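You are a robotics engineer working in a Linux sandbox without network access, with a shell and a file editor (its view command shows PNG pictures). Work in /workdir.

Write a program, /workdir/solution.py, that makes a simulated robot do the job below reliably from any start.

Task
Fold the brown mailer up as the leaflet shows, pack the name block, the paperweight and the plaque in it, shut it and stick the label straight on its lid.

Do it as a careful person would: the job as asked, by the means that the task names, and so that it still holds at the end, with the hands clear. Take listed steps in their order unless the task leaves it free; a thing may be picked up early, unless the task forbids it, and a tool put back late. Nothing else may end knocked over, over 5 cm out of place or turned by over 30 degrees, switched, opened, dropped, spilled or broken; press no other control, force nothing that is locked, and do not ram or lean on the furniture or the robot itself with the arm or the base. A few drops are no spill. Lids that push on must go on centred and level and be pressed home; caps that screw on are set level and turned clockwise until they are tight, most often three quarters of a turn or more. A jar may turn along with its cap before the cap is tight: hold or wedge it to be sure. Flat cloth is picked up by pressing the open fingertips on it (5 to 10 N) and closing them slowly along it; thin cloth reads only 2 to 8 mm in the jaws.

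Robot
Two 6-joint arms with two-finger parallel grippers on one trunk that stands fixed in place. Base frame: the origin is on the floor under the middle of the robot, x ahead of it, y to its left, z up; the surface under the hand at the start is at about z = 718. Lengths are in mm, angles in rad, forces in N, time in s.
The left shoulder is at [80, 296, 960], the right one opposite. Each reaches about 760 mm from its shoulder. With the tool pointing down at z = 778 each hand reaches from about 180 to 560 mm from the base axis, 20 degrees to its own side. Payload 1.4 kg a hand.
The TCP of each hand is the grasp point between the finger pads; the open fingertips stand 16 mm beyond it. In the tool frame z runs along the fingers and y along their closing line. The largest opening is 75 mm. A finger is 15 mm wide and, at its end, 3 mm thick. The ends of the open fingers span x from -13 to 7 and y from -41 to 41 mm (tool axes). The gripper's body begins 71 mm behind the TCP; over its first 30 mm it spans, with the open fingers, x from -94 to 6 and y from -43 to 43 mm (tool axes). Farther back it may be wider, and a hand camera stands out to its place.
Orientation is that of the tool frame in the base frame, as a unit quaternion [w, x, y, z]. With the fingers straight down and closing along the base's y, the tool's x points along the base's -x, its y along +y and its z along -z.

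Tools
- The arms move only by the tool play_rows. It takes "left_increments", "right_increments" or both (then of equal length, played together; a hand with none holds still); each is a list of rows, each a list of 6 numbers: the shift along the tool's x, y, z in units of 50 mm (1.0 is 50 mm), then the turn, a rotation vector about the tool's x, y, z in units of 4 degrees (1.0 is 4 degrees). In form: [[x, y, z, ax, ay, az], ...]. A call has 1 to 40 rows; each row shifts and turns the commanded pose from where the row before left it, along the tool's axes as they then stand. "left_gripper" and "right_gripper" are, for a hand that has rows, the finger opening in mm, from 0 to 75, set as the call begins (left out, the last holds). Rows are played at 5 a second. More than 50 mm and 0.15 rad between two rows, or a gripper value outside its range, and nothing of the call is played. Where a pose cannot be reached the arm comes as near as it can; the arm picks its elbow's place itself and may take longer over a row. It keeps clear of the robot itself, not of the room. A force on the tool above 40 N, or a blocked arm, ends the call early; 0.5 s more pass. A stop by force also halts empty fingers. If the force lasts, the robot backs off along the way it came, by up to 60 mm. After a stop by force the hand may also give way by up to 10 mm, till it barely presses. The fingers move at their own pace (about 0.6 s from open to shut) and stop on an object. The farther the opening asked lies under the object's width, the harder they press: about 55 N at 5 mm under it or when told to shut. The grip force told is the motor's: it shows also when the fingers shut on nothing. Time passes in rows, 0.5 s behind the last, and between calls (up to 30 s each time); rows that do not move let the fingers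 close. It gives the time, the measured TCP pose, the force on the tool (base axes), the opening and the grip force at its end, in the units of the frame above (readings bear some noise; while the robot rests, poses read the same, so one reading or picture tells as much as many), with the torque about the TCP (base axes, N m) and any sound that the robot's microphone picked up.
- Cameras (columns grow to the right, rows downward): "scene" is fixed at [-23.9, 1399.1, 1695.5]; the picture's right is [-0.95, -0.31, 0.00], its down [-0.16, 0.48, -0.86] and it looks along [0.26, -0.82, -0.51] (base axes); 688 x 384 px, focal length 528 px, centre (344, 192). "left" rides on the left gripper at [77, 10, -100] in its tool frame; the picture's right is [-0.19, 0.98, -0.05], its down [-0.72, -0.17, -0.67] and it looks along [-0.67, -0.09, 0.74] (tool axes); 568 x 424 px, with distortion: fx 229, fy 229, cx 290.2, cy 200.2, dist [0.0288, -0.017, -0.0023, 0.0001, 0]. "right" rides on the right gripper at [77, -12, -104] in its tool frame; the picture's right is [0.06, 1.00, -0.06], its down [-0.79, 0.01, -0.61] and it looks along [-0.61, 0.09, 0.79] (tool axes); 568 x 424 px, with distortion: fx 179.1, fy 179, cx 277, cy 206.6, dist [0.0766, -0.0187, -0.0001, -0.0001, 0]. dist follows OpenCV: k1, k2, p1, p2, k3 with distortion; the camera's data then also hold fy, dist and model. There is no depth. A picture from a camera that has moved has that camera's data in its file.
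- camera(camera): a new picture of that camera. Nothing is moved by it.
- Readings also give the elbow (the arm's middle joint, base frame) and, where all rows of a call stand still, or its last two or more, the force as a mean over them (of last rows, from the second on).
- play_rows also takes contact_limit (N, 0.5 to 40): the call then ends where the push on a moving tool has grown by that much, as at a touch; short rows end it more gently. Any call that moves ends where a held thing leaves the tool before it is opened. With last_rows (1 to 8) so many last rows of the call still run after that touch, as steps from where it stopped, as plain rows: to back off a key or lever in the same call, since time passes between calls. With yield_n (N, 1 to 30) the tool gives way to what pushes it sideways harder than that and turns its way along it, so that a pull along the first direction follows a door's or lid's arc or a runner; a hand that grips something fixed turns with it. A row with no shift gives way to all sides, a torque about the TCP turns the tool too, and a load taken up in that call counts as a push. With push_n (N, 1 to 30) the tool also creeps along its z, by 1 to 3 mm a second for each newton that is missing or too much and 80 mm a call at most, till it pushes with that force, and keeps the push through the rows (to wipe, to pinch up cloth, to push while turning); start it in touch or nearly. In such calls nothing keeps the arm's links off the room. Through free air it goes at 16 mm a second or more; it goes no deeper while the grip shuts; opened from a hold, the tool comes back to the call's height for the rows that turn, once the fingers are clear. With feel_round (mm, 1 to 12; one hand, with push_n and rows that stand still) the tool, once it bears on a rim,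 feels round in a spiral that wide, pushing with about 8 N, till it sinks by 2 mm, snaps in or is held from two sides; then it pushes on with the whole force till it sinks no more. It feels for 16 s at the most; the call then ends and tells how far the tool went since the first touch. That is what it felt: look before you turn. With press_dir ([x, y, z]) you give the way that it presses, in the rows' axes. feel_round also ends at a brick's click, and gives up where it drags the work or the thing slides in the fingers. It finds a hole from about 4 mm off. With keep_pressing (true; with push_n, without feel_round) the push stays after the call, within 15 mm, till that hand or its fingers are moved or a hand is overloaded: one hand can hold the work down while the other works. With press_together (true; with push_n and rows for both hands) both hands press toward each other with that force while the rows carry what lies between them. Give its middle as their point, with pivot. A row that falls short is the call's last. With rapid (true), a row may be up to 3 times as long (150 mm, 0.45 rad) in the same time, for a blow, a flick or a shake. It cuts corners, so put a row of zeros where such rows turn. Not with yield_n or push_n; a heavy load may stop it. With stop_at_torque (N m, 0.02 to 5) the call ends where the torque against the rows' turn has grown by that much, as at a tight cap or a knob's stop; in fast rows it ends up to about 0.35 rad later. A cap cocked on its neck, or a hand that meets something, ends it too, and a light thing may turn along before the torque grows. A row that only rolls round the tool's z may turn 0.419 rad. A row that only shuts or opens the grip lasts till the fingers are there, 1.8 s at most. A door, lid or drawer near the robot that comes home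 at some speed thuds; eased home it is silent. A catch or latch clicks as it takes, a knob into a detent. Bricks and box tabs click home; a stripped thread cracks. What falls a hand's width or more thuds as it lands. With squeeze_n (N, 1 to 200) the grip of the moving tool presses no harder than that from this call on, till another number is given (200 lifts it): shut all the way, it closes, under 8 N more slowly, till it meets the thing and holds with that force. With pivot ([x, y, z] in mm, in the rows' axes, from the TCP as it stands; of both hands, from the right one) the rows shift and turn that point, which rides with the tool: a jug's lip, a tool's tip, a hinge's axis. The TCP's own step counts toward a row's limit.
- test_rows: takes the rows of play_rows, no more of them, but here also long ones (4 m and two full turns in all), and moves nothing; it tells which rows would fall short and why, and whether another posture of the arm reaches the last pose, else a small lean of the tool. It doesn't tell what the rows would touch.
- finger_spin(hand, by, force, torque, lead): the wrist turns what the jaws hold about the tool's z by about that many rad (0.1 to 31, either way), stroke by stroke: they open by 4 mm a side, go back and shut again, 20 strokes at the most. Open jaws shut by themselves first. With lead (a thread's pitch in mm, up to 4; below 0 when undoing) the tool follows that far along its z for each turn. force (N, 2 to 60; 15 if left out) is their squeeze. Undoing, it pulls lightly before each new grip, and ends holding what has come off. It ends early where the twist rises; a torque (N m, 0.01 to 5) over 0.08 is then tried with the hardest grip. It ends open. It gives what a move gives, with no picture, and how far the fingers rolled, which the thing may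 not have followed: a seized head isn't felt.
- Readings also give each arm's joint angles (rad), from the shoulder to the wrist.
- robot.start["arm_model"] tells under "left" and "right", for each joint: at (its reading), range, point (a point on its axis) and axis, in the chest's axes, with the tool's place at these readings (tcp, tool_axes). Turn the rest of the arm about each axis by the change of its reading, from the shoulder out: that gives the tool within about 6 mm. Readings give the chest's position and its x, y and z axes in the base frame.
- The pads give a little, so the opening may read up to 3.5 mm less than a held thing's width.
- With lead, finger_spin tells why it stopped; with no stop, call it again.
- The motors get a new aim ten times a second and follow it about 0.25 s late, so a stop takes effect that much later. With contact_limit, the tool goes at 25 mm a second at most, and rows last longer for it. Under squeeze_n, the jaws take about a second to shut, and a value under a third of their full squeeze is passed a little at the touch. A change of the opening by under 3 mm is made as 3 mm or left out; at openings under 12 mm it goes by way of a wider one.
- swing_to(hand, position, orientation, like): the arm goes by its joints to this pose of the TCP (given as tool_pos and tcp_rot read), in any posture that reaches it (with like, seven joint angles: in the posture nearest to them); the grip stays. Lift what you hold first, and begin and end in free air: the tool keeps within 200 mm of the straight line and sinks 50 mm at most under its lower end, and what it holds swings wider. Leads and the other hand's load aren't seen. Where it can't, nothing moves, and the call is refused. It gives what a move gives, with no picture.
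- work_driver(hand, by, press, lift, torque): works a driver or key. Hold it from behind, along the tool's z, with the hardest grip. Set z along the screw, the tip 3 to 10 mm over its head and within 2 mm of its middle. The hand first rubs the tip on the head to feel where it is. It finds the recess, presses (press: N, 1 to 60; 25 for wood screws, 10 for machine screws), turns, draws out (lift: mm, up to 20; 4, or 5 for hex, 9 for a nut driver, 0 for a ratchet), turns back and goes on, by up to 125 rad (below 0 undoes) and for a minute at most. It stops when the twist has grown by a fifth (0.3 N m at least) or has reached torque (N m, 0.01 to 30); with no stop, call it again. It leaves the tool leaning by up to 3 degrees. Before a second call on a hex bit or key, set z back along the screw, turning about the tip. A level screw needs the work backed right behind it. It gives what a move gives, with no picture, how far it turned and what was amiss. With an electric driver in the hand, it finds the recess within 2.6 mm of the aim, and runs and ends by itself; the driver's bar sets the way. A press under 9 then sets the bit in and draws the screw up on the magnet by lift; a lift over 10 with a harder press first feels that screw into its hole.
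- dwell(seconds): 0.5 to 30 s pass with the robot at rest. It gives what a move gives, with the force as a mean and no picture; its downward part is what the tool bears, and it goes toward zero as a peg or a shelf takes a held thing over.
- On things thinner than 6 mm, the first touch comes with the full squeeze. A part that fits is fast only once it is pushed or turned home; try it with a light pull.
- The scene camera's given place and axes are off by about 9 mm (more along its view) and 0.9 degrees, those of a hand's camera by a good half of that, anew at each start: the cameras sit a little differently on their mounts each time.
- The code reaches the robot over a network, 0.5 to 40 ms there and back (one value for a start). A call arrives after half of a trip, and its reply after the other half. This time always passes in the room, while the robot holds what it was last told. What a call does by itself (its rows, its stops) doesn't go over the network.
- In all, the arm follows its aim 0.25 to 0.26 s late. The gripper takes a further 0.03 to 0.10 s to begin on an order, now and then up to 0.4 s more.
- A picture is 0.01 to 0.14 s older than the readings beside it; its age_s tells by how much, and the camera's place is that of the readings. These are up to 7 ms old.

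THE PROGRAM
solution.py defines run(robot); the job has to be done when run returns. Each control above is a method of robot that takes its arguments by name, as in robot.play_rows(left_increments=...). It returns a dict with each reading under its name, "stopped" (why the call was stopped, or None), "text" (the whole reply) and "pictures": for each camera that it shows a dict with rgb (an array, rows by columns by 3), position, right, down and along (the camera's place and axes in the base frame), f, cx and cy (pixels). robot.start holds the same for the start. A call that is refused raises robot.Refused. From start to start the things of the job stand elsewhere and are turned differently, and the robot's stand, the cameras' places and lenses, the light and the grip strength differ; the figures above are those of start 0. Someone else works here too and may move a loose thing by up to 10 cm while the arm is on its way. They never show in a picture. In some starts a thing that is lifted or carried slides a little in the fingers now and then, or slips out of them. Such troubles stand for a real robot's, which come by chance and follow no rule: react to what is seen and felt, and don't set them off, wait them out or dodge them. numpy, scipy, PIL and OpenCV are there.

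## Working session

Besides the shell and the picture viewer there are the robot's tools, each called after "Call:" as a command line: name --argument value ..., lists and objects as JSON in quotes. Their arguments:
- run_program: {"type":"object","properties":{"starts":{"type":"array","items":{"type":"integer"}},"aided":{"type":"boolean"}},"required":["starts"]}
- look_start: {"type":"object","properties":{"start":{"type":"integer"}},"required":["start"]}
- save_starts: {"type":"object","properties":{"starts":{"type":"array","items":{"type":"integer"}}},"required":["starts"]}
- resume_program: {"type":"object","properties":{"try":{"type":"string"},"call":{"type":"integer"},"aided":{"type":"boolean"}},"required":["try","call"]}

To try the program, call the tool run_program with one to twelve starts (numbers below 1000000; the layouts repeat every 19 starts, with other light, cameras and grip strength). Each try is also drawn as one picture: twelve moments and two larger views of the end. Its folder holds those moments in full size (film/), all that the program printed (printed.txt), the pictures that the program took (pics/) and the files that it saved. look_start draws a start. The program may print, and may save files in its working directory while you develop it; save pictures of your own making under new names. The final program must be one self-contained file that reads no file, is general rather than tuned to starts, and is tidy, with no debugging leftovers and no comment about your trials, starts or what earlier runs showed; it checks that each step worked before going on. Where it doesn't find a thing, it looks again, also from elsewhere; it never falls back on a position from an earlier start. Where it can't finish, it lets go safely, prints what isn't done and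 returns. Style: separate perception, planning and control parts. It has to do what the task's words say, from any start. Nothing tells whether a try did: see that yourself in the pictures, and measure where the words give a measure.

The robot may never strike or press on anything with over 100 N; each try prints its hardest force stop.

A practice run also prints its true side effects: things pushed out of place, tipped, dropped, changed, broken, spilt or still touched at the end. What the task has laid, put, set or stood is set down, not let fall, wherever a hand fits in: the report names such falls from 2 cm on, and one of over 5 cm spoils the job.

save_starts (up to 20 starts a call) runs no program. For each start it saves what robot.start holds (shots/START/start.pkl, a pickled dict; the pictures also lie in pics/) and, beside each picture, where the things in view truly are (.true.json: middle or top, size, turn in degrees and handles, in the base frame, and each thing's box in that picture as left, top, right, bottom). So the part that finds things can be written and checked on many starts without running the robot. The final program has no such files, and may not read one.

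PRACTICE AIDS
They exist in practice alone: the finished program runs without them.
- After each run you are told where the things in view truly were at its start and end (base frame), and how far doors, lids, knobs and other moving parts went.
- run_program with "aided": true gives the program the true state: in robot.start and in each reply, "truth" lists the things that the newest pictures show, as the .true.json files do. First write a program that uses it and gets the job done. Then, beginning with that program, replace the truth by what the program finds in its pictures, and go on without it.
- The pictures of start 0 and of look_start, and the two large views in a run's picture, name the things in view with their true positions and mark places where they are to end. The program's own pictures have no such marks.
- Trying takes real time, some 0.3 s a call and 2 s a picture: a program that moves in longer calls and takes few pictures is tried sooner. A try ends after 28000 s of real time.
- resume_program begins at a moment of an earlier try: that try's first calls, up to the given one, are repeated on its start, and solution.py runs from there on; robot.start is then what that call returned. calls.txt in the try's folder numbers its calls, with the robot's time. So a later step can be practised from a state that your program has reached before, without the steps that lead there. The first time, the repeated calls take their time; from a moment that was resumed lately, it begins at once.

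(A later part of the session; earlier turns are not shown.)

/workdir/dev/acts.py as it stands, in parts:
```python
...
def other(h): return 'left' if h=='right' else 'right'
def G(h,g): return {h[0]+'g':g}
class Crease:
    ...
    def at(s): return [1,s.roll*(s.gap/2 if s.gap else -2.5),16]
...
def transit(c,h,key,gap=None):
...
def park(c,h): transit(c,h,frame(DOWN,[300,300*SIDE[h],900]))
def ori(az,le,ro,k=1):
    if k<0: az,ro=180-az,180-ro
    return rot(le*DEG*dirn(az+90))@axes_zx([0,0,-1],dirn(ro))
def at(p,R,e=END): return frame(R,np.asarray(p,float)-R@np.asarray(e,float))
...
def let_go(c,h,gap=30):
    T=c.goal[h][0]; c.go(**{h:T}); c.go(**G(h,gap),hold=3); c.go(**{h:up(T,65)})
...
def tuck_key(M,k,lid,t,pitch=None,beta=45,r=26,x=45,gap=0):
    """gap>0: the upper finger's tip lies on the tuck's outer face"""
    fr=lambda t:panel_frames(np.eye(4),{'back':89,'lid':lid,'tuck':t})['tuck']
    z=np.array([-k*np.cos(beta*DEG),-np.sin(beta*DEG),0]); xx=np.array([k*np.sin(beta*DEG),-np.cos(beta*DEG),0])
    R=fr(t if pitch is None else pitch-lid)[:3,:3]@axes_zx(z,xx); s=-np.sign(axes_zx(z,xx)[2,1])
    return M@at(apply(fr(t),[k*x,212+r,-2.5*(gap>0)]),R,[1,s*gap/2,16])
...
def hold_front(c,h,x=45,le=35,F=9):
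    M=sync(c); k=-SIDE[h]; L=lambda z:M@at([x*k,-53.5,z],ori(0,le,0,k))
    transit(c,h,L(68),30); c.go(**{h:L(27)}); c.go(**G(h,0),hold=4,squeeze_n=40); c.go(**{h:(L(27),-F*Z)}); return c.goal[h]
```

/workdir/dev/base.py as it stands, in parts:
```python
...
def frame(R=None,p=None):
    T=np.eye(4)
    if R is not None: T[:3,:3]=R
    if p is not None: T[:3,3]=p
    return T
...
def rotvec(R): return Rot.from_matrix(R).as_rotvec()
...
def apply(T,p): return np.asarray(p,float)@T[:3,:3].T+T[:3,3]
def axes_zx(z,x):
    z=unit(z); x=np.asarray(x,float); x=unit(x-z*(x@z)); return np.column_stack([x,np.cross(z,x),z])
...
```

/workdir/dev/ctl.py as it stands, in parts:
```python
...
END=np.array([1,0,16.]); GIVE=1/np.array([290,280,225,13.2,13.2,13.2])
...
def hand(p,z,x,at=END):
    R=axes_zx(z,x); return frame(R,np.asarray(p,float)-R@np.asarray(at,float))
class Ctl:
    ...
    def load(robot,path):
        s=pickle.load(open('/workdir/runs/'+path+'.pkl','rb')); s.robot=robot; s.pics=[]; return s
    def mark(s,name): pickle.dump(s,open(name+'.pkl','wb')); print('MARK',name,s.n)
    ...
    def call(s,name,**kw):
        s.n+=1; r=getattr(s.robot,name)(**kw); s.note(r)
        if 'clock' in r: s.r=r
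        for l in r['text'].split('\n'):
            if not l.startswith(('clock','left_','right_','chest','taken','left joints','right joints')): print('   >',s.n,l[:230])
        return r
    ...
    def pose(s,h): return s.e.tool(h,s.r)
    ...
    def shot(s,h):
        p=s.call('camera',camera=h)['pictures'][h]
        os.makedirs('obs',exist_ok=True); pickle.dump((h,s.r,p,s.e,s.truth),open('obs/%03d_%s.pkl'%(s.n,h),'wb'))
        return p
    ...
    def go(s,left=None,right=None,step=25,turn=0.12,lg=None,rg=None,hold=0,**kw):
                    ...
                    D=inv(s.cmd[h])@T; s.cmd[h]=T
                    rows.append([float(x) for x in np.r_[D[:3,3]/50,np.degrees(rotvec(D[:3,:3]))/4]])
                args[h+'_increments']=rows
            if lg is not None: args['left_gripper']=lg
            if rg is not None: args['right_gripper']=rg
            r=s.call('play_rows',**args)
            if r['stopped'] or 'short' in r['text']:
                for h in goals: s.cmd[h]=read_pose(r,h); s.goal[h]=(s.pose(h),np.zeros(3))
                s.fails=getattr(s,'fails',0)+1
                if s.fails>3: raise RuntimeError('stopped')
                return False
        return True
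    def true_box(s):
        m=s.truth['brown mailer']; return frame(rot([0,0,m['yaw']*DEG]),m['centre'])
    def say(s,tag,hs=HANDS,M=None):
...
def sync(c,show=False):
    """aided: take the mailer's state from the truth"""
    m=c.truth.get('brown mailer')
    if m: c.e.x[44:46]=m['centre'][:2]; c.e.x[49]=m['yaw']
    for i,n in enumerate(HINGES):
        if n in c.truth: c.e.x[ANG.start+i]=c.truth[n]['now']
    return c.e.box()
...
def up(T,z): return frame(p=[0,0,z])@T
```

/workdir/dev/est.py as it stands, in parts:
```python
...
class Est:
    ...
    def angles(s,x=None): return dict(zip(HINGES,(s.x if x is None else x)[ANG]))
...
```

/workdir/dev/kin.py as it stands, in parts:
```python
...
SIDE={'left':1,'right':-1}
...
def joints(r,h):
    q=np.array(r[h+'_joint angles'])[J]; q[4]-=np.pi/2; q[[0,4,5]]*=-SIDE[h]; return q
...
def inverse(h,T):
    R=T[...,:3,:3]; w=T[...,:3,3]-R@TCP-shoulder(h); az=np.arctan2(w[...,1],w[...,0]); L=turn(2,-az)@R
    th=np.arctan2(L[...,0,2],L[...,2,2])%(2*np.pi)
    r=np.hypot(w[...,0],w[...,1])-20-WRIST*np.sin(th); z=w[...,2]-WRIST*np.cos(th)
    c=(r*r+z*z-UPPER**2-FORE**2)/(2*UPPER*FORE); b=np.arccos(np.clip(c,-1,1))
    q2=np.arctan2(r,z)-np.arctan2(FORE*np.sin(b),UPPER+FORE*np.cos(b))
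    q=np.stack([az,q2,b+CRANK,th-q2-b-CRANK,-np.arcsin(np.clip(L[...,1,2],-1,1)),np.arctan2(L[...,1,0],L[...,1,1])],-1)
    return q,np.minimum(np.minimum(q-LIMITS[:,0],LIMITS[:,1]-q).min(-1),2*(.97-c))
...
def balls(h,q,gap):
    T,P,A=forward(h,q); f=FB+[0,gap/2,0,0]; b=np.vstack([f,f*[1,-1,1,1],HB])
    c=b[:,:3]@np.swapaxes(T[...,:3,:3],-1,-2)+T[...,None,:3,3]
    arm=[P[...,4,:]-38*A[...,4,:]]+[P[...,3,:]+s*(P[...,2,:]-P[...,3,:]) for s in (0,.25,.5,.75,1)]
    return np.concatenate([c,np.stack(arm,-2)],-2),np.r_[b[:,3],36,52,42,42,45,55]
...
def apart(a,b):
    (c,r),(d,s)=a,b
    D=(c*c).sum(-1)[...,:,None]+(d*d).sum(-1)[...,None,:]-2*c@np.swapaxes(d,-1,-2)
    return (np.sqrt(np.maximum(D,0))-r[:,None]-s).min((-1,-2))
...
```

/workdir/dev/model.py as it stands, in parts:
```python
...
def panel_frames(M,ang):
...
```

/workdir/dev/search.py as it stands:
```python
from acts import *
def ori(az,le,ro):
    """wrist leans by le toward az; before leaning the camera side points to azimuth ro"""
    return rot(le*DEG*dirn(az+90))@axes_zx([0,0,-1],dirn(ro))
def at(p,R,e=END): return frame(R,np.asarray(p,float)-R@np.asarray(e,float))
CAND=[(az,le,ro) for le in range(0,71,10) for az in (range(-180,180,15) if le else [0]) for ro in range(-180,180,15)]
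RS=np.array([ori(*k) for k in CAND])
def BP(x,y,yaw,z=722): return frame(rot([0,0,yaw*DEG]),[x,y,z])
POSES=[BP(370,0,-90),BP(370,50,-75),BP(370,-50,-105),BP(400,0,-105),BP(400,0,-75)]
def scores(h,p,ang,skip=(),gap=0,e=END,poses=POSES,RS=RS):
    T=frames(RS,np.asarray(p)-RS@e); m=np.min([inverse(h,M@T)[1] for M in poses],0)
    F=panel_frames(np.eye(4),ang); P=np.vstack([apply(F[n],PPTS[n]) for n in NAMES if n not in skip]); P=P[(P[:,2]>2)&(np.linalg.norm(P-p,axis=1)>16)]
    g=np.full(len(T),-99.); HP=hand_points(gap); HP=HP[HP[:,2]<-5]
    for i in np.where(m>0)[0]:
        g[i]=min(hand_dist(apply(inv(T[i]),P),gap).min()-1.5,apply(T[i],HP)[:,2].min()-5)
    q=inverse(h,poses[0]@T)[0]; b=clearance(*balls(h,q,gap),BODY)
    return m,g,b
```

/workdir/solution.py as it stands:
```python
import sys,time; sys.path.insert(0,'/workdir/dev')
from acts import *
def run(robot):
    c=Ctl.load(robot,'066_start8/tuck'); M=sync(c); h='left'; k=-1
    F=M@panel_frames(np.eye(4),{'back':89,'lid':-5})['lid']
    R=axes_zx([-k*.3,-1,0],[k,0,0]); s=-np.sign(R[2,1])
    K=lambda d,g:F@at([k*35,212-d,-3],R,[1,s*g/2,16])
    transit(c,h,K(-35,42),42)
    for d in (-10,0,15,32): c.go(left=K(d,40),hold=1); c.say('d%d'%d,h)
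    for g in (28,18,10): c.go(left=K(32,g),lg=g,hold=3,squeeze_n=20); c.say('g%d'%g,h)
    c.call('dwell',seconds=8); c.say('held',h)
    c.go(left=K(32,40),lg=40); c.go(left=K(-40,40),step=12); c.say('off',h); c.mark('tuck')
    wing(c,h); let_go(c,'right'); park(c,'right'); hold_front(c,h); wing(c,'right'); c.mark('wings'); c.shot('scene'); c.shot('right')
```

```bash
cd /workdir && python - <<'EOF'
s=open('solution.py').read()
s=s.replace("; M=sync(c); h='left'; k=-1","; park(c,'left'); let_go(c,'right'); hold_front(c,'right',50,45); M=sync(c); h='left'; k=-1; c.mark('held')")
s=s.replace("-k*.3,","-k*.5,")
open('solution.py','w').write(s)
s=open('dev/ctl.py').read()
s=s.replace("                s.fails=getattr(s,'fails',0)+1\n","                s.fails=getattr(s,'fails',0)+1; print('   apart',apart(*[balls(h,joints(r,h),r[h+'_finger_gap']) for h in HANDS]).round())\n")
open('dev/ctl.py','w').write(s)
EOF
```

```text
(no output)
```

Call:
resume_program --try "066_start8" --call 164 --aided true

```text
start 8: the program ran to its end; ended at 493 s after 43 calls; force stops 0; side effects: prize box front is still touched; picture: runs/068_start8/film.png
truly, at the start (base frame, mm): brown mailer middle [458.0, 58.0, 726.0], turned 168.0 degrees; name block middle [267.0, 302.0, 733.0], turned 65.0 degrees; brown mailer inside top [457.0, 54.0, 727.0], turned 168.0 degrees; paperweight middle [361.0, 422.0, 732.0], turned -68.0 degrees; plaque middle [478.0, 274.0, 732.0], turned -171.0 degrees; label middle [549.0, -261.0, 800.0], turned -78.0 degrees; brown mailer right lid wing middle [330.0, -80.0, 726.0], turned to 0.0 degrees (shut 90.0, open 0.0); brown mailer right back ear middle [335.0, 2.0, 726.0], turned to 0.0 degrees (shut 90.0, open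 0.0); brown mailer lid middle [425.0, -99.0, 726.0], turned to -0.0 degrees (shut 90.0, open 0.0); brown mailer back wall middle [441.0, -21.0, 726.0], turned to -0.0 degrees (shut 90.0, open 0.0); brown mailer right front ear middle [368.0, 158.0, 726.0], turned to -0.0 degrees (shut 90.0, open 0.0); brown mailer tuck flap middle [410.0, -173.0, 726.0], turned to -0.0 degrees (shut 90.0, open 0.0); brown mailer right outer wall middle [344.0, 82.0, 726.0], turned to -0.0 degrees (shut 90.0, open 0.0); brown mailer right wall top middle [314.0, 88.0, 726.0], turned to 0.0 degrees (shut 90.0, open 0.0); brown mailer right inner wall middle [284.0, 94.0, 726.0], turned to 0.0 degrees (shut 90.0, open 0.0); brown mailer left lid wing middle [520.0, -119.0, 726.0], turned to 0.0 degrees (shut 90.0, open 0.0)
truly, at the end (base frame, mm): brown mailer middle [386.0, -20.0, 726.0], turned -79.0 degrees; brown mailer inside top [390.0, -19.0, 727.0], turned -79.0 degrees; paperweight middle [361.0, 422.0, 732.0], turned -68.0 degrees; plaque middle [478.0, 274.0, 732.0], turned -171.0 degrees; label middle [549.0, -261.0, 800.0], turned -78.0 degrees; brown mailer right lid wing middle [439.0, -90.0, 835.0], turned to 83.7 degrees (shut 90.0, open 0.0); brown mailer front wall middle [334.0, -31.0, 753.0], turned to 89.5 degrees (shut 90.0, open 0.0); brown mailer left inner wall middle [370.0, 60.0, 753.0], turned to 85.5 degrees (shut 90.0, open 0.0); brown mailer left outer wall middle [369.0, 67.0, 754.0], turned to 89.5 degrees (shut 90.0, open 0.0); brown mailer left wall top middle [370.0, 64.0, 781.0], turned to 93.7 degrees (shut 90.0, open 0.0); brown mailer right wall top middle [403.0, -104.0, 781.0], turned to 92.3 degrees (shut 90.0, open 0.0); brown mailer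 right outer wall middle [404.0, -107.0, 754.0], turned to 89.5 degrees (shut 90.0, open 0.0); brown mailer right back ear middle [433.0, -97.0, 752.0], turned to 89.4 degrees (shut 90.0, open 0.0); brown mailer left back ear middle [400.0, 69.0, 752.0], turned to 89.5 degrees (shut 90.0, open 0.0); brown mailer right inner wall middle [402.0, -100.0, 754.0], turned to 87.0 degrees (shut 90.0, open 0.0); brown mailer right front ear middle [373.0, -109.0, 752.0], turned to 89.5 degrees (shut 90.0, open 0.0)
truly, parts that move: brown mailer right lid wing turns from 90 (shut) to 0 (open) degrees: 0 at the start, 0 to 141.5 on the way, 83.7 at the end; brown mailer right back ear turns from 90 (shut) to 0 (open) degrees: 0 at the start, 0 to 89.5 on the way, 89.4 at the end; brown mailer lid turns from 90 (shut) to 0 (open) degrees: -0 at the start, -9 to 12.2 on the way, -9 at the end; brown mailer back wall turns from 90 (shut) to 0 (open) degrees: -0 at the start, -0 to 91.1 on the way, 89 at the end; brown mailer right front ear turns from 90 (shut) to 0 (open) degrees: -0 at the start, -0 to 89.5 on the way, 89.5 at the end; brown mailer tuck flap turns from 90 (shut) to 0 (open) degrees: -0 at the start, -0 to 166.9 on the way, 100.3 at the end; brown mailer right outer wall turns from 90 (shut) to 0 (open) degrees: -0 at the start, -0 to 89.9 on the way, 89.5 at the end; brown mailer right wall top turns from 90 (shut) to 0 (open) degrees: 0 at the start, 0 to 93.6 on the way, 92.3 at the end
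MARK held 172
174 d-10: l[-33.3 51.2 169.1] d[-1.7 -1.8 0.5] F[3 3 0] g42 box[1 -0 0] -84 t0 tuck=83 topR=92
175 d0: l[-33.1 49.3 160] d[-1.9 -0.9 -0.3] F[3 3 1] g42 box[1 -0 0] -84 t0 tuck=96
176 d15: l[-33.6 44.8 145.6] d[-1.4 2 -0.9] F[1 1 3] g42 box[1 -0 0] -84 t0 lid=-3 tuck=114
177 d32: l[-33.6 41.5 131.3] d[-1.4 3.5 -3.5] F[-1 -1 3] g42 box[1 -0 0] -84 t0 lid=-0 tuck=129
178 g28: l[-34.8 47.7 128.5] d[-0.2 3.3 -1.3] F[-4 -5 2] g28 box[1 -0 0] -84 t0 lid=-3 tuck=142
179 g18: l[-34.3 53.7 127.9] d[-0.7 2.3 -1.2] F[-3 -6 1] g17 box[1 -0 0] -84 t0 tuck=156
180 g10: l[-34.7 58.3 127.5] d[-0.3 1.6 -1.2] F[-2 -4 1] g10 box[1 -0 0] -84 t0 lid=-5 tuck=167
181 held: l[-34.6 58.3 127.5] d[-0.4 1.7 -1.2] F[-2 -4 2] g10 box[1 -0 0] -84 t0
183 off: l[-34.4 51.9 196.2] d[-0.6 0.6 3.3] F[-0 -1 -2] g40 box[1 -0 0] -84 t0 tuck=100
MARK tuck 183
185 f45: l[-102.6 37.9 101.6] d[-1.9 0.6 0.4] F[-2 5 -4] g1 box[-0 -1 2] -84 t2 front=91 wingL=21
186 f90: l[-81.8 39.5 105.6] d[-0.2 -14.4 -2] F[-5 2 0] g1 box[1 -0 2] -84 t2
187 f130: l[-58.3 48.2 107.7] d[-0.6 -18.4 -4.6] F[-4 4 1] g1 box[2 -0 1] -85 t2 lid=12 wingL=25
188 f155: l[-48.5 56.6 104.8] d[0.2 -16.5 -3] F[-2 -1 1] g1 box[2 -0 1] -85 t2 wingL=21
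190 off: l[-101.7 38.7 103.4] d[-1 -2.5 -1.1] F[0 0 0] g1 box[-1 -4 2] -82 t2 wingL=13
200 f45: r[104.8 30.1 97.9] d[-0.2 -0.6 0.8] F[3 5 -2] g0 box[-0 -1 1] -80 t2 wingR=25
201 f90: r[81.5 18.3 97.3] d[0.5 -2.2 0.6] F[4 1 1] g0 box[-0 -1 1] -80 t2 wingR=82
202 f130: r[58.5 26 98.1] d[0.5 -5.3 0.1] F[2 -3 -1] g0 box[-1 0 0] -79 t0 lid=-4 wingR=119
203 f155: r[49.3 37.8 100.9] d[-1 -6.7 -2.1] F[1 -5 2] g0 box[-2 0 0] -79 t0 lid=-9 wingR=141
205 off: r[105.3 25.6 98.4] d[-2.6 1.6 0.1] F[-1 -4 1] g0 box[-2 0 0] -79 t0 wingR=84
MARK wings 205
```

```bash
cd /workdir && cat >> dev/acts.py <<'EOF'
def wing(c,h,f1=158,hold=8):
    M=sync(c); ang=c.e.angles(); k=-SIDE[h]; name='wing'+'RL'[k<0]
    R=ori(-20,55,-125,k)
    def K(f,r=30,off=5,load=0,lid=None):
        if lid is None: lid=np.interp(f,[0,15,75,135],[ang['lid'],9,9,-8])
        F=panel_frames(np.eye(4),{'back':90,'lid':lid,name:f})[name]
        return M@at(apply(F,[k*(77+r),108.5+32,-off]),R),load*(M@F)[:3,2]
    transit(c,h,K(0,32,16),0)
    for fs in ([0,15,30,45],[60,75,90],[105,120,130],[142,f1]):
        c.go(**{h:[K(f,load=min(4.5,f/6)) for f in fs]}); c.say('f%d'%fs[-1],h)
    c.call('dwell',seconds=hold)
    c.go(**{h:[K(f,lid=0) for f in range(140,45,-15)]}); c.say('off',h)
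def shut(c,h):
    M=sync(c); k=-SIDE[h]; R=ori(0,40,0,k); o=other(h)
    def K(f,off=4,load=0,s=82):
        F=panel_frames(np.eye(4),{'back':90,'lid':f})['lid']
        return M@at(apply(F,[k*30,108.5+s,-off]),R),load*(M@F)[:3,2]
    transit(c,h,K(-12,12),0)
    c.go(**{h:[K(f,load=2.5) for f in range(-10,31,10)]}); c.say('l30',h)
    c.go(**{h:K(45,load=2.5)}); c.say('l45',h)
    T=c.goal[o][0]; c.go(**{o:T}); c.go(**G(o,20),hold=3); c.go(**{o:T@frame(p=[0,0,-110])}); M=sync(c); c.say('free',h); c.mark('half')
    for f in (55,65,75,85,90): c.go(**{h:K(f,2,3)},hold=1); c.say('l%d'%f,h)
    c.go(**{h:K(90,2,8)},hold=1); c.say('press',h); c.shot(o); c.mark('down'); c.call('dwell',seconds=8)
    for f in (90,80,60,30): c.go(**{h:K(f,4)},hold=1); c.say('up%d'%f,h)
    c.shot(o)
EOF
cat > solution.py <<'EOF'
import sys,time; sys.path.insert(0,'/workdir/dev')
from acts import *
def run(robot):
    c=Ctl.load(robot,'068_start8/tuck'); h='left'
    wing(c,h); let_go(c,'right'); park(c,'right'); hold_front(c,h); wing(c,'right'); c.mark('wings'); shut(c,'right'); c.shot('scene')
EOF
```

```text
(no output)
```

Call:
resume_program --try "068_start8" --call 183 --aided true

```text
start 8: the program ran to its end; ended at 527 s after 42 calls; force stops 0; side effects: none; picture: runs/069_start8/film.png
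truly, at the start (base frame, mm): brown mailer middle [458.0, 58.0, 726.0], turned 168.0 degrees; name block middle [267.0, 302.0, 733.0], turned 65.0 degrees; brown mailer inside top [457.0, 54.0, 727.0], turned 168.0 degrees; paperweight middle [361.0, 422.0, 732.0], turned -68.0 degrees; plaque middle [478.0, 274.0, 732.0], turned -171.0 degrees; label middle [549.0, -261.0, 800.0], turned -78.0 degrees; brown mailer right lid wing middle [330.0, -80.0, 726.0], turned to 0.0 degrees (shut 90.0, open 0.0); brown mailer right back ear middle [335.0, 2.0, 726.0], turned to 0.0 degrees (shut 90.0, open 0.0); brown mailer lid middle [425.0, -99.0, 726.0], turned to -0.0 degrees (shut 90.0, open 0.0); brown mailer back wall middle [441.0, -21.0, 726.0], turned to -0.0 degrees (shut 90.0, open 0.0); brown mailer right front ear middle [368.0, 158.0, 726.0], turned to -0.0 degrees (shut 90.0, open 0.0); brown mailer tuck flap middle [410.0, -173.0, 726.0], turned to -0.0 degrees (shut 90.0, open 0.0); brown mailer right outer wall middle [344.0, 82.0, 726.0], turned to -0.0 degrees (shut 90.0, open 0.0); brown mailer right wall top middle [314.0, 88.0, 726.0], turned to 0.0 degrees (shut 90.0, open 0.0); brown mailer right inner wall middle [284.0, 94.0, 726.0], turned to 0.0 degrees (shut 90.0, open 0.0); brown mailer left lid wing middle [520.0, -119.0, 726.0], turned to 0.0 degrees (shut 90.0, open 0.0)
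truly, at the end (base frame, mm): brown mailer middle [314.0, 60.0, 726.0], turned -172.0 degrees; brown mailer inside top [315.0, 57.0, 727.0], turned -172.0 degrees; paperweight middle [361.0, 422.0, 732.0], turned -68.0 degrees; plaque middle [478.0, 274.0, 732.0], turned -171.0 degrees; label middle [549.0, -261.0, 800.0], turned -78.0 degrees; brown mailer tuck flap middle [317.0, 40.0, 884.0], turned to 86.0 degrees (shut 90.0, open 0.0); brown mailer lid middle [321.0, 13.0, 833.0], turned to 3.0 degrees (shut 90.0, open 0.0); brown mailer left lid wing middle [394.0, 43.0, 832.0], turned to 90.6 degrees (shut 90.0, open 0.0); brown mailer left wall top middle [399.0, 72.0, 781.0], turned to 93.6 degrees (shut 90.0, open 0.0); brown mailer front wall middle [307.0, 114.0, 753.0], turned to 89.5 degrees (shut 90.0, open 0.0); brown mailer left front ear middle [394.0, 102.0, 752.0], turned to 89.5 degrees (shut 90.0, open 0.0); brown mailer left inner wall middle [395.0, 72.0, 753.0], turned to 85.6 degrees (shut 90.0, open 0.0); brown mailer right lid wing middle [238.0, 21.0, 832.0], turned to 78.7 degrees (shut 90.0, open 0.0); brown mailer left outer wall middle [402.0, 73.0, 754.0], turned to 89.5 degrees (shut 90.0, open 0.0); brown mailer back wall middle [322.0, 8.0, 753.0], turned to 91.3 degrees (shut 90.0, open 0.0); brown mailer right wall top middle [230.0, 49.0, 781.0], turned to 92.2 degrees (shut 90.0, open 0.0)
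truly, parts that move: brown mailer right lid wing turns from 90 (shut) to 0 (open) degrees: 0 at the start, 0 to 133.7 on the way, 78.7 at the end; brown mailer right back ear turns from 90 (shut) to 0 (open) degrees: 0 at the start, 0 to 89.5 on the way, 89.5 at the end; brown mailer lid turns from 90 (shut) to 0 (open) degrees: -0 at the start, -15.3 to 11.8 on the way, 3 at the end; brown mailer back wall turns from 90 (shut) to 0 (open) degrees: -0 at the start, -0 to 91.4 on the way, 91.3 at the end; brown mailer right front ear turns from 90 (shut) to 0 (open) degrees: -0 at the start, -0 to 89.5 on the way, 89.5 at the end; brown mailer tuck flap turns from 90 (shut) to 0 (open) degrees: -0 at the start, -0 to 166.9 on the way, 86 at the end; brown mailer right outer wall turns from 90 (shut) to 0 (open) degrees: -0 at the start, -0 to 89.9 on the way, 89.5 at the end; brown mailer right wall top turns from 90 (shut) to 0 (open) degrees: 0 at the start, 0 to 93.6 on the way, 92.2 at the end
185 f45: l[-98.7 27.7 84.1] d[-3 3.4 -0.3] F[-2 3 -1] g1 box[0 0 1] -84 t2 front=91 wingL=48
186 f90: l[-77.6 24.5 87.8] d[-4.4 -3.6 -3.4] F[-3 -1 -1] g1 box[0 0 1] -84 t1 wingL=96
187 f130: l[-60.3 39.2 90.4] d[-1.3 -8 -0.6] F[-4 -3 1] g1 box[3 3 0] -86 t0 front=89 lid=-10 wingL=122
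188 f158: l[-51.1 51.9 88] d[0 -9.7 0.9] F[-3 -4 1] g1 box[4 4 0] -87 t0 lid=-15 wingL=153
190 off: l[-98.4 35.2 87.3] d[-1.7 -1.5 -0.3] F[1 -3 1] g1 box[4 4 0] -86 t0 wingL=91
200 f45: r[100 27.8 84.2] d[1.7 3.2 -0.4] F[3 5 -3] g0 box[-0 -1 1] -87 t2 front=91 wingR=40
201 f90: r[80.3 21.7 84.7] d[1.7 -0.7 -0.3] F[4 3 -2] g0 box[-0 -1 1] -87 t2 wingR=87
202 f130: r[61.2 37.5 90] d[0.3 -6.4 -0.2] F[3 -4 2] g0 box[-2 1 0] -85 t0 front=89 lid=-10 wingR=120
203 f158: r[54.1 50.5 89.3] d[-3.1 -8.2 -0.4] F[4 -6 2] g0 box[-5 3 0] -84 t0 lid=-15 wingR=134
205 off: r[102.6 32.3 86.4] d[-2.5 1.4 0.6] F[-2 -3 0] g0 box[-5 3 0] -84 t0 wingR=79
MARK wings 205
207 l30: r[33 31.2 131] d[-3 -15.2 -3] F[3 8 5] g0 box[3 -4 0] -87 t0 back=91 lid=12 tuck=96
208 l45: r[29.9 33.6 127.8] d[0.1 -35.3 -12] F[4 8 13] g0 box[3 -4 0] -87 t0
211 free: r[24.8 56.6 113.4] d[-6.9 0.3 2.4] F[-0 1 1] g0 box[-0 0 0] -126 t0 lid=1 tuck=84
MARK half 211
212 l55: r[38 -18.1 97.4] d[-8 5.5 6.3] F[-4 2 -1] g0 box[-5 -60 0] -146 t0 lid=6
213 l65: r[36.9 -22.9 86.2] d[-6.9 2.9 5.3] F[-0 1 3] g0 box[-7 -64 0] -152 t0 tuck=86
214 l75: r[36.5 -25.1 73] d[-6.5 -0 5.1] F[0 0 2] g0 box[-9 -67 0] -158 t0 lid=7
215 l85: r[31.7 -26.5 62.6] d[-1.7 -1.5 1.5] F[2 3 4] g0 box[-11 -68 0] -161 t0 lid=10
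216 l90: r[30.5 -26.1 56.3] d[-0.5 -2.4 0.7] F[4 2 6] g0 box[-12 -67 0] -163 t0
217 press: r[48.3 -27.5 43.8] d[-18.3 -1 13.2] F[1 1 3] g0 box[-13 -71 0] -168 t0
MARK down 218
220 up90: r[34.3 -26 58.2] d[-4.3 -2.5 0.8] F[-3 1 -1] g0 box[-17 -78 0] -172 t0 lid=4
221 up80: r[32.3 -23.6 72.2] d[-2.3 -3 1] F[0 -2 -1] g0 box[-17 -78 0] -172 t0 lid=3
222 up60: r[32 -13.1 98.7] d[-2 -2.4 0.8] F[-1 -1 -3] g0 box[-17 -78 0] -172 t0
223 up30: r[32 16.1 127.9] d[-2 -0.1 0.1] F[0 -1 -1] g0 box[-17 -78 0] -172 t0
```

```bash
cd /workdir && cat > /tmp/s3.py <<'EOF'
import sys; sys.path.insert(0,'/workdir/dev')
from search import *
for ro0 in (180,0):
  for az in (0,-15,-30):
    for le in (40,55,70,80):
      o=''
      for pitch in (0,20):
        R=rot([pitch*DEG,0,0])@ori(az,le,ro0+az)
        o+=' | '+' '.join('%5.2f'%min(inverse('right',M@at(p,R))[1] for p in ([107,75,90],[47,50,105])) for M in POSES)
      print(ro0,az,le,o)
EOF
python /tmp/s3.py
```

```text
180 0 40  |  0.14  0.31 -0.03 -0.17  0.45 |  0.15  0.32 -0.00 -0.12  0.48
180 0 55  |  0.13  0.35 -0.06 -0.25  0.35 |  0.16  0.35  0.00 -0.14  0.54
180 0 70  | -0.01  0.32 -0.25 -0.46  0.04 |  0.07  0.29 -0.10 -0.26  0.30
180 0 80  | -0.32  0.15 -0.57 -0.73 -0.41 | -0.14  0.13 -0.31 -0.44 -0.26
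180 -15 40  | -0.22 -0.04 -0.39 -0.51  0.13 | -0.18 -0.02 -0.33 -0.43  0.13
180 -15 55  | -0.30 -0.10 -0.46 -0.60  0.11 | -0.23 -0.08 -0.35 -0.45  0.10
180 -15 70  | -0.51 -0.31 -0.65 -0.76 -0.05 | -0.40 -0.27 -0.48 -0.55 -0.08
180 -15 80  | -0.77 -0.62 -0.85 -0.91 -0.37 | -0.61 -0.56 -0.65 -0.68 -0.45
180 -30 40  | -0.56 -0.38 -0.73 -0.83 -0.22 | -0.50 -0.35 -0.64 -0.72 -0.22
180 -30 55  | -0.64 -0.48 -0.79 -0.88 -0.31 | -0.54 -0.42 -0.64 -0.70 -0.31
180 -30 70  | -0.79 -0.67 -0.89 -0.95 -0.53 | -0.66 -0.60 -0.70 -0.73 -0.54
180 -30 80  | -0.93 -0.86 -0.98 -1.02 -0.78 | -0.79 -0.79 -0.80 -0.79 -0.79
0 0 40  |  0.85  0.64  0.90  0.94  0.46 |  0.85  0.68  0.60  0.77  0.52
0 0 55  |  0.60  0.58  0.63  0.69  0.38 |  0.67  0.59  0.51  0.65  0.38
0 0 70  |  0.33  0.31  0.36  0.45  0.13 |  0.36  0.31  0.43  0.55  0.08
0 0 80  |  0.15  0.14  0.19  0.31 -0.49 |  0.17  0.13  0.23  0.25 -0.45
0 -15 40  |  0.96  0.91  0.80  0.97  0.82 |  0.74  0.97  0.48  0.66  0.86
0 -15 55  |  0.71  0.65  0.60  0.74  0.60 |  0.60  0.68  0.34  0.49  0.58
0 -15 70  |  0.48  0.40  0.42  0.57  0.34 |  0.36  0.40  0.10  0.17  0.29
0 -15 80  |  0.35  0.25  0.07  0.16  0.17 | -0.05  0.24 -0.34 -0.23  0.12
0 -30 40  |  0.98  1.03  0.70  0.88  0.97 |  0.63  0.91  0.39  0.59  0.91
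0 -30 55  |  0.73  0.81  0.46  0.62  0.73 |  0.49  0.74  0.23  0.41  0.72
0 -30 70  |  0.54  0.62  0.29  0.38  0.51 | -0.02  0.23 -0.36 -0.19  0.31
0 -30 80  |  0.10  0.37 -0.18 -0.07  0.39 | -0.42 -0.15 -0.77 -0.56 -0.11
```

```bash
cd /workdir && cat > /tmp/s4.py <<'EOF'
import sys; sys.path.insert(0,'/workdir/dev')
from acts import *
for p,h in (('068_start8/held','right'),('069_start8/wings','left'),('063_start8/two','right')):
    c=Ctl.load(None,p); M=c.true_box(); T=c.pose(h); g=c.goal[h][0]
    print(p,'pose-goal',rotvec(T[:3,:3]@g[:3,:3].T)/DEG,T[:3,3]-g[:3,3],'y in box',(inv(M)@T)[:3,1]/DEG,'goal',(inv(M)@g)[:3,1]/DEG,apply(inv(M)@T,END),c.r[h+'_ft_force'],c.r[h+'_ft_torque'],c.truth['brown mailer']['tilt'])
print(c.e.x[:22].round(1),c.e.x[22:44].round(1),np.sqrt(np.diag(c.e.P))[:22].round(2).tolist(),sep='\n')
EOF
python /tmp/s4.py
```

```text
068_start8/held pose-goal [ 0.5 -0.7  0.2] [0.5 0.3 0.6] y in box [ -0.8 -57.3  -0.8] goal [ -1.  -57.3  -0. ] [ 47.4 -56.6  27.7] [0.9, 1.5, 11.4] [-0.27, -0.06, 0.02] 0
069_start8/wings pose-goal [ 0.7 -0.1  0.9] [ 1.8  1.9 -2.5] y in box [ 1.1 57.3  0.2] goal [ 2.  57.3  0. ] [-44.4 -56.2  24.4] [0.6, 0.1, 10.6] [-0.2, 0.0, 0.26] 0
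063_start8/two pose-goal [-0.4 -1.   0.2] [ 1.2 -3.2 -1.9] y in box [-57.3  -0.2  -0.4] goal [-57.3  -0.    0. ] [84.8  1.4 23.2] [0.4, -0.9, 8.6] [-0.04, 0.0, -0.02] 0
[ 0.2 -0.2  0.4  2.   1.6 -1.6  0.1  0.2  0.8  0.5 16.3 -3.7  3.3 -0.3 -0.5 -0.1 -3.3  3.   4.6 -0.1 -0.3  0.5]
[ 0.   0.9  0.7 -1.9  0.6  0.8 -0.   0.   0.3  0.5 -2.7  1.   5.   0.1 -0.5  0.   2.7 -1.8 -3.  -0.2  0.1 -0.5]
[0.44, 0.63, 0.43, 0.32, 0.18, 0.33, 0.02, 0.07, 0.1, 0.27, 1.53, 1.82, 1.78, 0.17, 0.48, 0.42, 0.38, 0.62, 0.52, 0.14, 0.11, 0.31]
```

```bash
cd /workdir && cat >> dev/acts.py <<'EOF'
def wing(c,h,hold=8):
    M=sync(c); ang=c.e.angles(); k=-SIDE[h]; name='wing'+'RL'[k<0]
    R=ori(0,50,0,k); s=-np.sign(R[1,1])
    def K(f,r=30,off=3,load=0,lid=None):
        if lid is None: lid=np.interp(f,[0,15,75,125],[ang['lid'],ang['lid']+10,ang['lid']+10,ang['lid']])
        F=panel_frames(np.eye(4),{'back':90,'lid':lid,name:f})[name]
        return M@at(apply(F,[k*(77+r),108.5+32,-off]),R,[1,s*19,16]),load*(M@F)[:3,2]
    transit(c,h,K(0,30,16),36)
    for fs in ([0,15,30,45],[60,75,90],[105,120,130]):
        c.go(**{h:[K(f,r=np.interp(f,[45,110],[30,34]),load=min(4.5,f/6)) for f in fs]}); c.say('f%d'%fs[-1],h)
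    F=M@panel_frames(np.eye(4),{'back':90,'lid':ang['lid']})['lid']
    P=lambda g,r=34:at(apply(F,[k*(77-r),108.5+38,-2]),M[:3,:3]@R,[1,-s*g/2,16])
    for g in (24,13): c.go(**{h:P(g)},**G(h,g),hold=3,squeeze_n=20); c.say('g%d'%g,h)
    c.call('dwell',seconds=hold)
    c.go(**{h:P(45)},**G(h,45)); c.go(**{h:P(45,-25)},step=12); c.say('off',h)
def tuck(c,h):
    M=sync(c); k=-SIDE[h]; l0=c.e.angles()['lid']
    def K(l,t,F=0,r=30):
        return tuck_key(M,k,l,t,r=r),-F*Z
    transit(c,h,K(l0,0)[0]@frame(p=[0,0,-45]),30); c.go(**{h:K(l0,0)}); c.go(**G(h,0),hold=4,squeeze_n=35); c.say('grip',h)
    c.go(**{h:[K(-5,30),K(-10,60,1),K(-15,85,2),K(-28,104,3)]},hold=1); c.say('t100',h); c.call('dwell',seconds=8)
    c.go(**{h:[K(-22,80),K(-16,62)]}); c.go(**G(h,30),hold=2); c.go(**{h:K(-16,62)[0]@frame(p=[0,0,-45])}); c.say('off',h)
def pinch(c,h):
    M=sync(c); k=-SIDE[h]; l0=c.e.angles()['lid']
    F=M@panel_frames(np.eye(4),{'back':89,'lid':l0+3})['lid']
    R=rot([-l0*DEG,0,0])@axes_zx([-k*.3,-1,0],[k,0,0]); s=-np.sign(R[2,1])
    K=lambda d,g,b=3:F@at([k*30,212-d,-b],R,[1,s*g/2,16])
    transit(c,h,K(-42,42,0),42)
    for d in (-10,0,15,34): c.go(**{h:K(d,42,5)},hold=1); c.say('d%d'%d,h)
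    for g in (28,16,5): c.go(**{h:K(34,g)},**G(h,g),hold=3,squeeze_n=25); c.say('g%d'%g,h)
    c.call('dwell',seconds=8); c.say('held',h)
    c.go(**{h:K(32,40)},**G(h,40)); c.go(**{h:K(-30,40)},step=12); c.say('off',h)
def shut(c,h):
    M=sync(c); k=-SIDE[h]; o=other(h); l0=c.e.angles()['lid']; g=36
    def K(f,off=0,load=0,g=g):
        F=panel_frames(np.eye(4),{'back':90,'lid':f})['lid']; R=rot([np.interp(f,[0,60],[-10,15])*DEG,0,0])@ori(0,15,0,k); s=np.sign(R[1,1])
        return M@up(at(apply(F,[k*8,212-20,-2]),R,[1,s*g/2,16]),off),M[:3,:3]@[0,-.35*load*(f<80),-load]
    transit(c,h,K(l0-3,40),g)
    for fs in ([l0,10],[20,30],[40,50],[60],[70]): c.go(**{h:[K(f,load=3) for f in fs]},step=12); c.say('l%d'%fs[-1],h)
    c.go(**{h:K(70,load=3,g=55)},**G(h,55),hold=1); c.say('open',h)
    for f in (80,90): c.go(**{h:K(f,0,3,55)},hold=1); c.say('l%d'%f,h)
    c.go(**{h:K(90,0,8,55)},hold=1); c.say('press',h); c.shot(h); c.mark('down'); c.call('dwell',seconds=8)
    for z in (3,15,50): c.go(**{h:K(90,z,0,55)},hold=1); c.say('up%d'%z,h)
    c.shot(h)
EOF
cat > solution.py <<'EOF'
import sys,time; sys.path.insert(0,'/workdir/dev')
from acts import *
def run(robot):
    c=Ctl.load(robot,'063_start8/two')
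    wing(c,'left'); let_go(c,'right'); park(c,'right'); hold_front(c,'left',50,45); wing(c,'right'); c.mark('wings')
    tuck(c,'right'); c.mark('T1'); pinch(c,'right'); park(c,'right'); let_go(c,'left'); park(c,'left'); c.mark('T2')
    shut(c,'right'); c.shot('scene')
EOF
```

```text
(no output)
```

Call:
resume_program --try "063_start8" --call 146 --aided true

```text
start 8: the program crashed; ended at 503 s after 59 calls; force stops 0; side effects: prize box lid is still touched; prize box flap is still touched; picture: runs/070_start8/film.png
truly, at the start (base frame, mm): brown mailer middle [458.0, 58.0, 726.0], turned 168.0 degrees; name block middle [267.0, 302.0, 733.0], turned 65.0 degrees; brown mailer inside top [457.0, 54.0, 727.0], turned 168.0 degrees; paperweight middle [361.0, 422.0, 732.0], turned -68.0 degrees; plaque middle [478.0, 274.0, 732.0], turned -171.0 degrees; label middle [549.0, -261.0, 800.0], turned -78.0 degrees; brown mailer right lid wing middle [330.0, -80.0, 726.0], turned to 0.0 degrees (shut 90.0, open 0.0); brown mailer right back ear middle [335.0, 2.0, 726.0], turned to 0.0 degrees (shut 90.0, open 0.0); brown mailer lid middle [425.0, -99.0, 726.0], turned to -0.0 degrees (shut 90.0, open 0.0); brown mailer back wall middle [441.0, -21.0, 726.0], turned to -0.0 degrees (shut 90.0, open 0.0); brown mailer right front ear middle [368.0, 158.0, 726.0], turned to -0.0 degrees (shut 90.0, open 0.0); brown mailer tuck flap middle [410.0, -173.0, 726.0], turned to -0.0 degrees (shut 90.0, open 0.0); brown mailer right outer wall middle [344.0, 82.0, 726.0], turned to -0.0 degrees (shut 90.0, open 0.0); brown mailer right wall top middle [314.0, 88.0, 726.0], turned to 0.0 degrees (shut 90.0, open 0.0); brown mailer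 right inner wall middle [284.0, 94.0, 726.0], turned to 0.0 degrees (shut 90.0, open 0.0); brown mailer left lid wing middle [520.0, -119.0, 726.0], turned to 0.0 degrees (shut 90.0, open 0.0)
truly, at the end (base frame, mm): brown mailer middle [368.0, 16.0, 726.0], turned -92.0 degrees; name block middle [267.0, 302.0, 733.0], turned 65.0 degrees; brown mailer inside top [372.0, 16.0, 727.0], turned -92.0 degrees; paperweight middle [361.0, 422.0, 732.0], turned -68.0 degrees; plaque middle [478.0, 274.0, 732.0], turned -171.0 degrees; label middle [549.0, -261.0, 800.0], turned -78.0 degrees; brown mailer lid middle [373.0, 16.0, 801.0], turned to 66.6 degrees (shut 90.0, open 0.0); brown mailer tuck flap middle [308.0, 17.0, 837.0], turned to -20.0 degrees (shut 90.0, open 0.0); brown mailer front wall middle [315.0, 17.0, 753.0], turned to 89.5 degrees (shut 90.0, open 0.0); brown mailer right wall top middle [366.0, -70.0, 781.0], turned to 95.0 degrees (shut 90.0, open 0.0); brown mailer right lid wing middle [371.0, -81.0, 804.0], turned to -8.9 degrees (shut 90.0, open 0.0); brown mailer left lid wing middle [367.0, 90.0, 783.0], turned to 97.3 degrees (shut 90.0, open 0.0); brown mailer right front ear middle [336.0, -69.0, 752.0], turned to 89.5 degrees (shut 90.0, open 0.0); brown mailer right inner wall middle [366.0, -66.0, 753.0], turned to 85.2 degrees (shut 90.0, open 0.0); brown mailer back wall middle [421.0, 14.0, 753.0], turned to 90.9 degrees (shut 90.0, open 0.0); brown mailer right outer wall middle [366.0, -73.0, 754.0], turned to 89.5 degrees (shut 90.0, open 0.0)
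truly, parts that move: brown mailer right lid wing turns from 90 (shut) to 0 (open) degrees: 0 at the start, -8.9 to 21.3 on the way, -8.9 at the end; brown mailer right back ear turns from 90 (shut) to 0 (open) degrees: 0 at the start, 0 to 0 on the way, 0 at the end; brown mailer lid turns from 90 (shut) to 0 (open) degrees: -0 at the start, -13.2 to 66.6 on the way, 66.6 at the end; brown mailer back wall turns from 90 (shut) to 0 (open) degrees: -0 at the start, -0 to 91.4 on the way, 90.9 at the end; brown mailer right front ear turns from 90 (shut) to 0 (open) degrees: -0 at the start, -0 to 90 on the way, 89.5 at the end; brown mailer tuck flap turns from 90 (shut) to 0 (open) degrees: -0 at the start, -27.1 to 1.1 on the way, -20 at the end; brown mailer right outer wall turns from 90 (shut) to 0 (open) degrees: -0 at the start, -0 to 90.4 on the way, 89.5 at the end; brown mailer right wall top turns from 90 (shut) to 0 (open) degrees: 0 at the start, 0 to 95 on the way, 95 at the end
 2] g42 box[-0 0 0] -89 t0 lid=-6
183 d0: r[31.8 40.9 158.5] d[-1.8 -1.2 -0.8] F[0 0 2] g42 box[-0 0 0] -89 t0
184 d15: r[31.3 40.4 144.3] d[-1.3 -0.9 -1.7] F[-1 -1 2] g42 box[-0 0 0] -89 t0 lid=-9
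185 d34: r[32.4 38.6 125.4] d[-2.4 0.7 -1.7] F[0 -0 2] g42 box[-0 0 0] -89 t0
186 g28: r[34.6 42.1 125.3] d[-4.6 2.2 -1.4] F[0 -1 1] g28 box[-0 0 0] -89 t0
187 g16: r[34.7 48.3 124.2] d[-4.7 2 -0] F[1 -5 -0] g15 box[-0 0 0] -89 t0
188 g5: r[33.6 53.3 124.6] d[-3.6 2.5 -0.2] F[2 -4 0] g4 box[-0 0 0] -89 t0
189 held: r[33.6 53.3 124.6] d[-3.6 2.5 -0.2] F[2 -4 0] g4 box[-0 0 0] -89 t0
191 off: r[31.9 37.9 186.1] d[-1.9 1.2 1.6] F[-0 1 -2] g40 box[-0 0 0] -89 t0 lid=-3
MARK T2 196
   transit: out of reach right -0.1838584285423981 [0.65, 1.16, 0.24, 1.72, -0.31, -0.91]
   UNREACHABLE right 48.7 [0.63, 1.11, 0.34, 1.54, 1.25, -0.91]
   > 197 right hand out of reach, approached as far as the arm can: row 33 (row 33: joint 4 at its end (1 is at the shoulder); short by 8.0 mm and 0.035 rad)
   apart 277.0
198 l10: r[8.7 17.9 135.6] d[-0.7 5.1 3.8] F[-4 6 0] g36 box[-1 -16 0] -91 t0 lid=2
199 l30: r[7.8 -3.2 127.7] d[0.2 -1.3 -0.2] F[-1 3 10] g36 box[-1 -22 0] -91 t0 lid=12 tuck=-2
200 l50: r[9.4 -19.1 113.5] d[-1.4 -7.8 -6.6] F[0 -1 14] g36 box[-1 -22 6] -91 t6 lid=37 tuck=-16
201 l60: r[8.7 -26.5 98.6] d[-0.7 -8.7 -4.8] F[-1 -0 8] g36 box[-1 -20 11] -91 t12 lid=58 tuck=-20 wingR=-2 topR=94
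202 l70: r[6.6 -33.5 82.3] d[1.4 -8.2 -1.5] F[3 -3 10] g36 box[-1 -17 0] -91 t0 back=91 tuck=-27
203 open: r[5.8 -45.3 77.9] d[2.2 -5.6 0.4] F[-3 3 3] g55 box[-0 -23 0] -91 t0 tuck=-10
204 l80: r[6.5 -45.8 68.8] d[1.5 -9.1 -4.4] F[2 -2 13] g56 box[-1 -22 0] -91 t0 lid=65 tuck=-23 wingR=-7
   > 205 stopped in row 2 (right hand): the held thing left the tool; the commanded pose is now the measured one
   apart 182.0
Traceback (most recent call last):
  File "solution.py", line 7, in run
    shut(c,'right'); c.shot('scene')
    ~~~~^^^^^^^^^^^
  File "/workdir/dev/acts.py", line 222, in shut
    for f in (80,90): c.go(**{h:K(f,0,3,55)},hold=1); c.say('l%d'%f,h)
                      ~~~~^^^^^^^^^^^^^^^^^^^^^^^^^^
  File "/workdir/dev/ctl.py", line 82, in go
    if s.fails>3: raise RuntimeError('stopped')
                  ^^^^^^^^^^^^^^^^^^^^^^^^^^^^^
RuntimeError: stopped
```

```bash
cd /workdir && head -26 runs/070_start8/printed.txt | cut -c1-200
```

```text
148 f45: l[-97.7 47 84.7] d[-2.6 2.4 -0.4] F[-2 5 1] g36 box[-0 -3 0] -88 t0 front=89 back=90 wingL=49
149 f90: l[-75.8 37.4 86.4] d[-4.2 -0.1 -2] F[-2 3 -0] g36 box[-0 -2 0] -88 t0 wingL=101
150 f130: l[-54.8 55.9 92.6] d[-2.6 -9.9 -4.4] F[-4 -4 1] g36 box[1 -1 1] -89 t1 lid=-6 wingL=148
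151 g24: l[-45.8 48.9 94.8] d[2.8 -3.7 -1.9] F[-4 1 2] g23 box[2 2 2] -91 t1 lid=-3 wingL=150
   > 152 stopped in row 4 (left hand): the held thing left the tool; the commanded pose is now the measured one
   apart 75.0
152 g13: l[-46.1 52.5 95.1] d[0 0 0] F[-1 -2 -0] g12 box[3 2 1] -91 t1 wingL=163
155 off: l[-86.7 32 100.4] d[-15.3 2.6 -7.6] F[8 3 -1] g46 box[-16 1 5] -89 t2 lid=-1 wingL=100
   > 158 stopped in row 3 (left hand): the held thing left the tool; the commanded pose is now the measured one
   apart 125.0
165 f45: r[99.7 47.6 84.1] d[0.7 0.7 -0.7] F[5 7 -0] g36 box[1 -2 0] -89 t1 wingR=21 wingL=97 topR=92
166 f90: r[76.8 55.6 87.9] d[3.2 -19.4 -4.9] F[4 7 0] g36 box[-0 -2 0] -89 t0 lid=20 wingR=12
167 f130: r[53.2 63.6 94.9] d[4.3 -18.8 -7.7] F[3 -2 1] g36 box[-0 -2 0] -89 t0 back=91 lid=14 wingR=15
168 g24: r[45.6 52.1 93.7] d[-2.6 -8.4 -0.7] F[2 1 -2] g24 box[-0 -2 0] -89 t0 lid=18
169 g13: r[46.5 52.8 92.8] d[-3.5 -3.5 0.1] F[0 -0 2] g12 box[-0 -2 0] -89 t0 lid=14 wingR=12
172 off: r[99 41.8 97.7] d[3 -8.5 -4.7] F[-1 4 1] g44 box[3 -5 1] -91 t1 lid=21 wingR=16
MARK wings 172
175 grip: r[44.3 13.1 182.8] d[0.7 -3.8 -2.2] F[1 -3 -0] g0 box[-2 2 0] -89 t0 lid=3 wingR=7
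176 t100: r[47.1 71.8 138.2] d[-2.1 3.9 15.1] F[-1 -1 2] g0 box[-2 2 0] -89 t0 back=89 lid=-13
180 off: r[80 40.4 197.3] d[-3.2 0.7 0.4] F[-3 2 -1] g30 box[-2 2 0] -89 t0 lid=-3
MARK T1 180
182 d-10: r[31.3 41.4 168.5] d[-1.3 -1.5 -0.8] F[-1 -0 2] g42 box[-0 0 0] -89 t0 lid=-6
183 d0: r[31.8 40.9 158.5] d[-1.8 -1.2 -0.8] F[0 0 2] g42 box[-0 0 0] -89 t0
184 d15: r[31.3 40.4 144.3] d[-1.3 -0.9 -1.7] F[-1 -1 2] g42 box[-0 0 0] -89 t0 lid=-9
185 d34: r[32.4 38.6 125.4] d[-2.4 0.7 -1.7] F[0 -0 2] g42 box[-0 0 0] -89 t0
186 g28: r[34.6 42.1 125.3] d[-4.6 2.2 -1.4] F[0 -1 1] g28 box[-0 0 0] -89 t0
```

```bash
cd /workdir && python - <<'EOF'
s=open('dev/ctl.py').read()
s=s.replace("""                s.fails=getattr""","""                if 'held thing' in r['text']: return s.go(**{h:g[-1] for h,g in goals.items()},step=step,lg=lg,rg=rg,hold=hold,**kw)
                s.fails=getattr""")
open('dev/ctl.py','w').write(s)
EOF
cat >> dev/acts.py <<'EOF'
def wing1(c,h):
    M=sync(c); ang=c.e.angles(); k=-SIDE[h]; name='wing'+'RL'[k<0]; b=50*DEG
    def K(f):
        F=panel_frames(M,{'back':90,'lid':ang['lid'],name:f})[name]
        return F@hand([k*(77+24),108.5+52,0],[-k*np.sin(b),-np.cos(b),0],[k,0,0])
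    B=frame(p=[0,0,-55])
    transit(c,h,K(0)@B,30); c.go(**{h:K(0)}); c.go(**G(h,0),hold=4,squeeze_n=35)
    c.go(**{h:[K(f) for f in range(0,101,10)]},hold=1); c.say('w100',h); c.call('dwell',seconds=5)
    c.go(**{h:[K(f) for f in range(90,54,-7)]}); c.go(**G(h,30),hold=2); c.go(**{h:K(55)@B}); c.say('off',h)
def wing2(c,h,hold=8):
    M=sync(c); ang=c.e.angles(); k=-SIDE[h]; name='wing'+'RL'[k<0]
    R=ori(0,55,0,k); s=-np.sign(R[1,1])
    F=M@panel_frames(np.eye(4),{'back':90,'lid':ang['lid']})['lid']
    P=lambda g,r=34,b=2:at(apply(F,[k*(77-r),108.5+45,-b]),M[:3,:3]@R,[1,-s*g/2,16])
    transit(c,h,P(38,-48,8),38)
    for r in (-10,10,34): c.go(**{h:(P(38,r,7),-4*k*M[:3,0])}); c.say('r%d'%r,h)
    for g in (24,14): c.go(**{h:P(g)},**G(h,g),hold=3,squeeze_n=20)
    c.call('dwell',seconds=hold); c.say('g%d'%g,h)
    c.go(**{h:P(66,34,7)},**G(h,66),hold=2); c.go(**{h:P(66,-25,7)},step=15); c.say('off',h)
def let_go(c,h,gap=30):
    T=c.goal[h][0]; c.go(**{h:T}); c.go(**G(h,gap),hold=3); c.go(**{h:T@frame(p=[0,0,-70])})
EOF
cat > solution.py <<'EOF'
import sys,time; sys.path.insert(0,'/workdir/dev')
from acts import *
def run(robot):
    c=Ctl.load(robot,'063_start8/two')
    park(c,'left'); let_go(c,'right'); park(c,'right'); hold_front(c,'left',50,45); wing1(c,'right'); wing2(c,'right'); park(c,'right')
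    let_go(c,'left'); park(c,'left'); hold_front(c,'right',50,45); wing1(c,'left'); wing2(c,'left'); c.mark('wings')
    tuck(c,'left'); c.mark('T1'); pinch(c,'left'); park(c,'left'); let_go(c,'right'); park(c,'right'); c.mark('T2')
EOF
```

```text
(no output)
```

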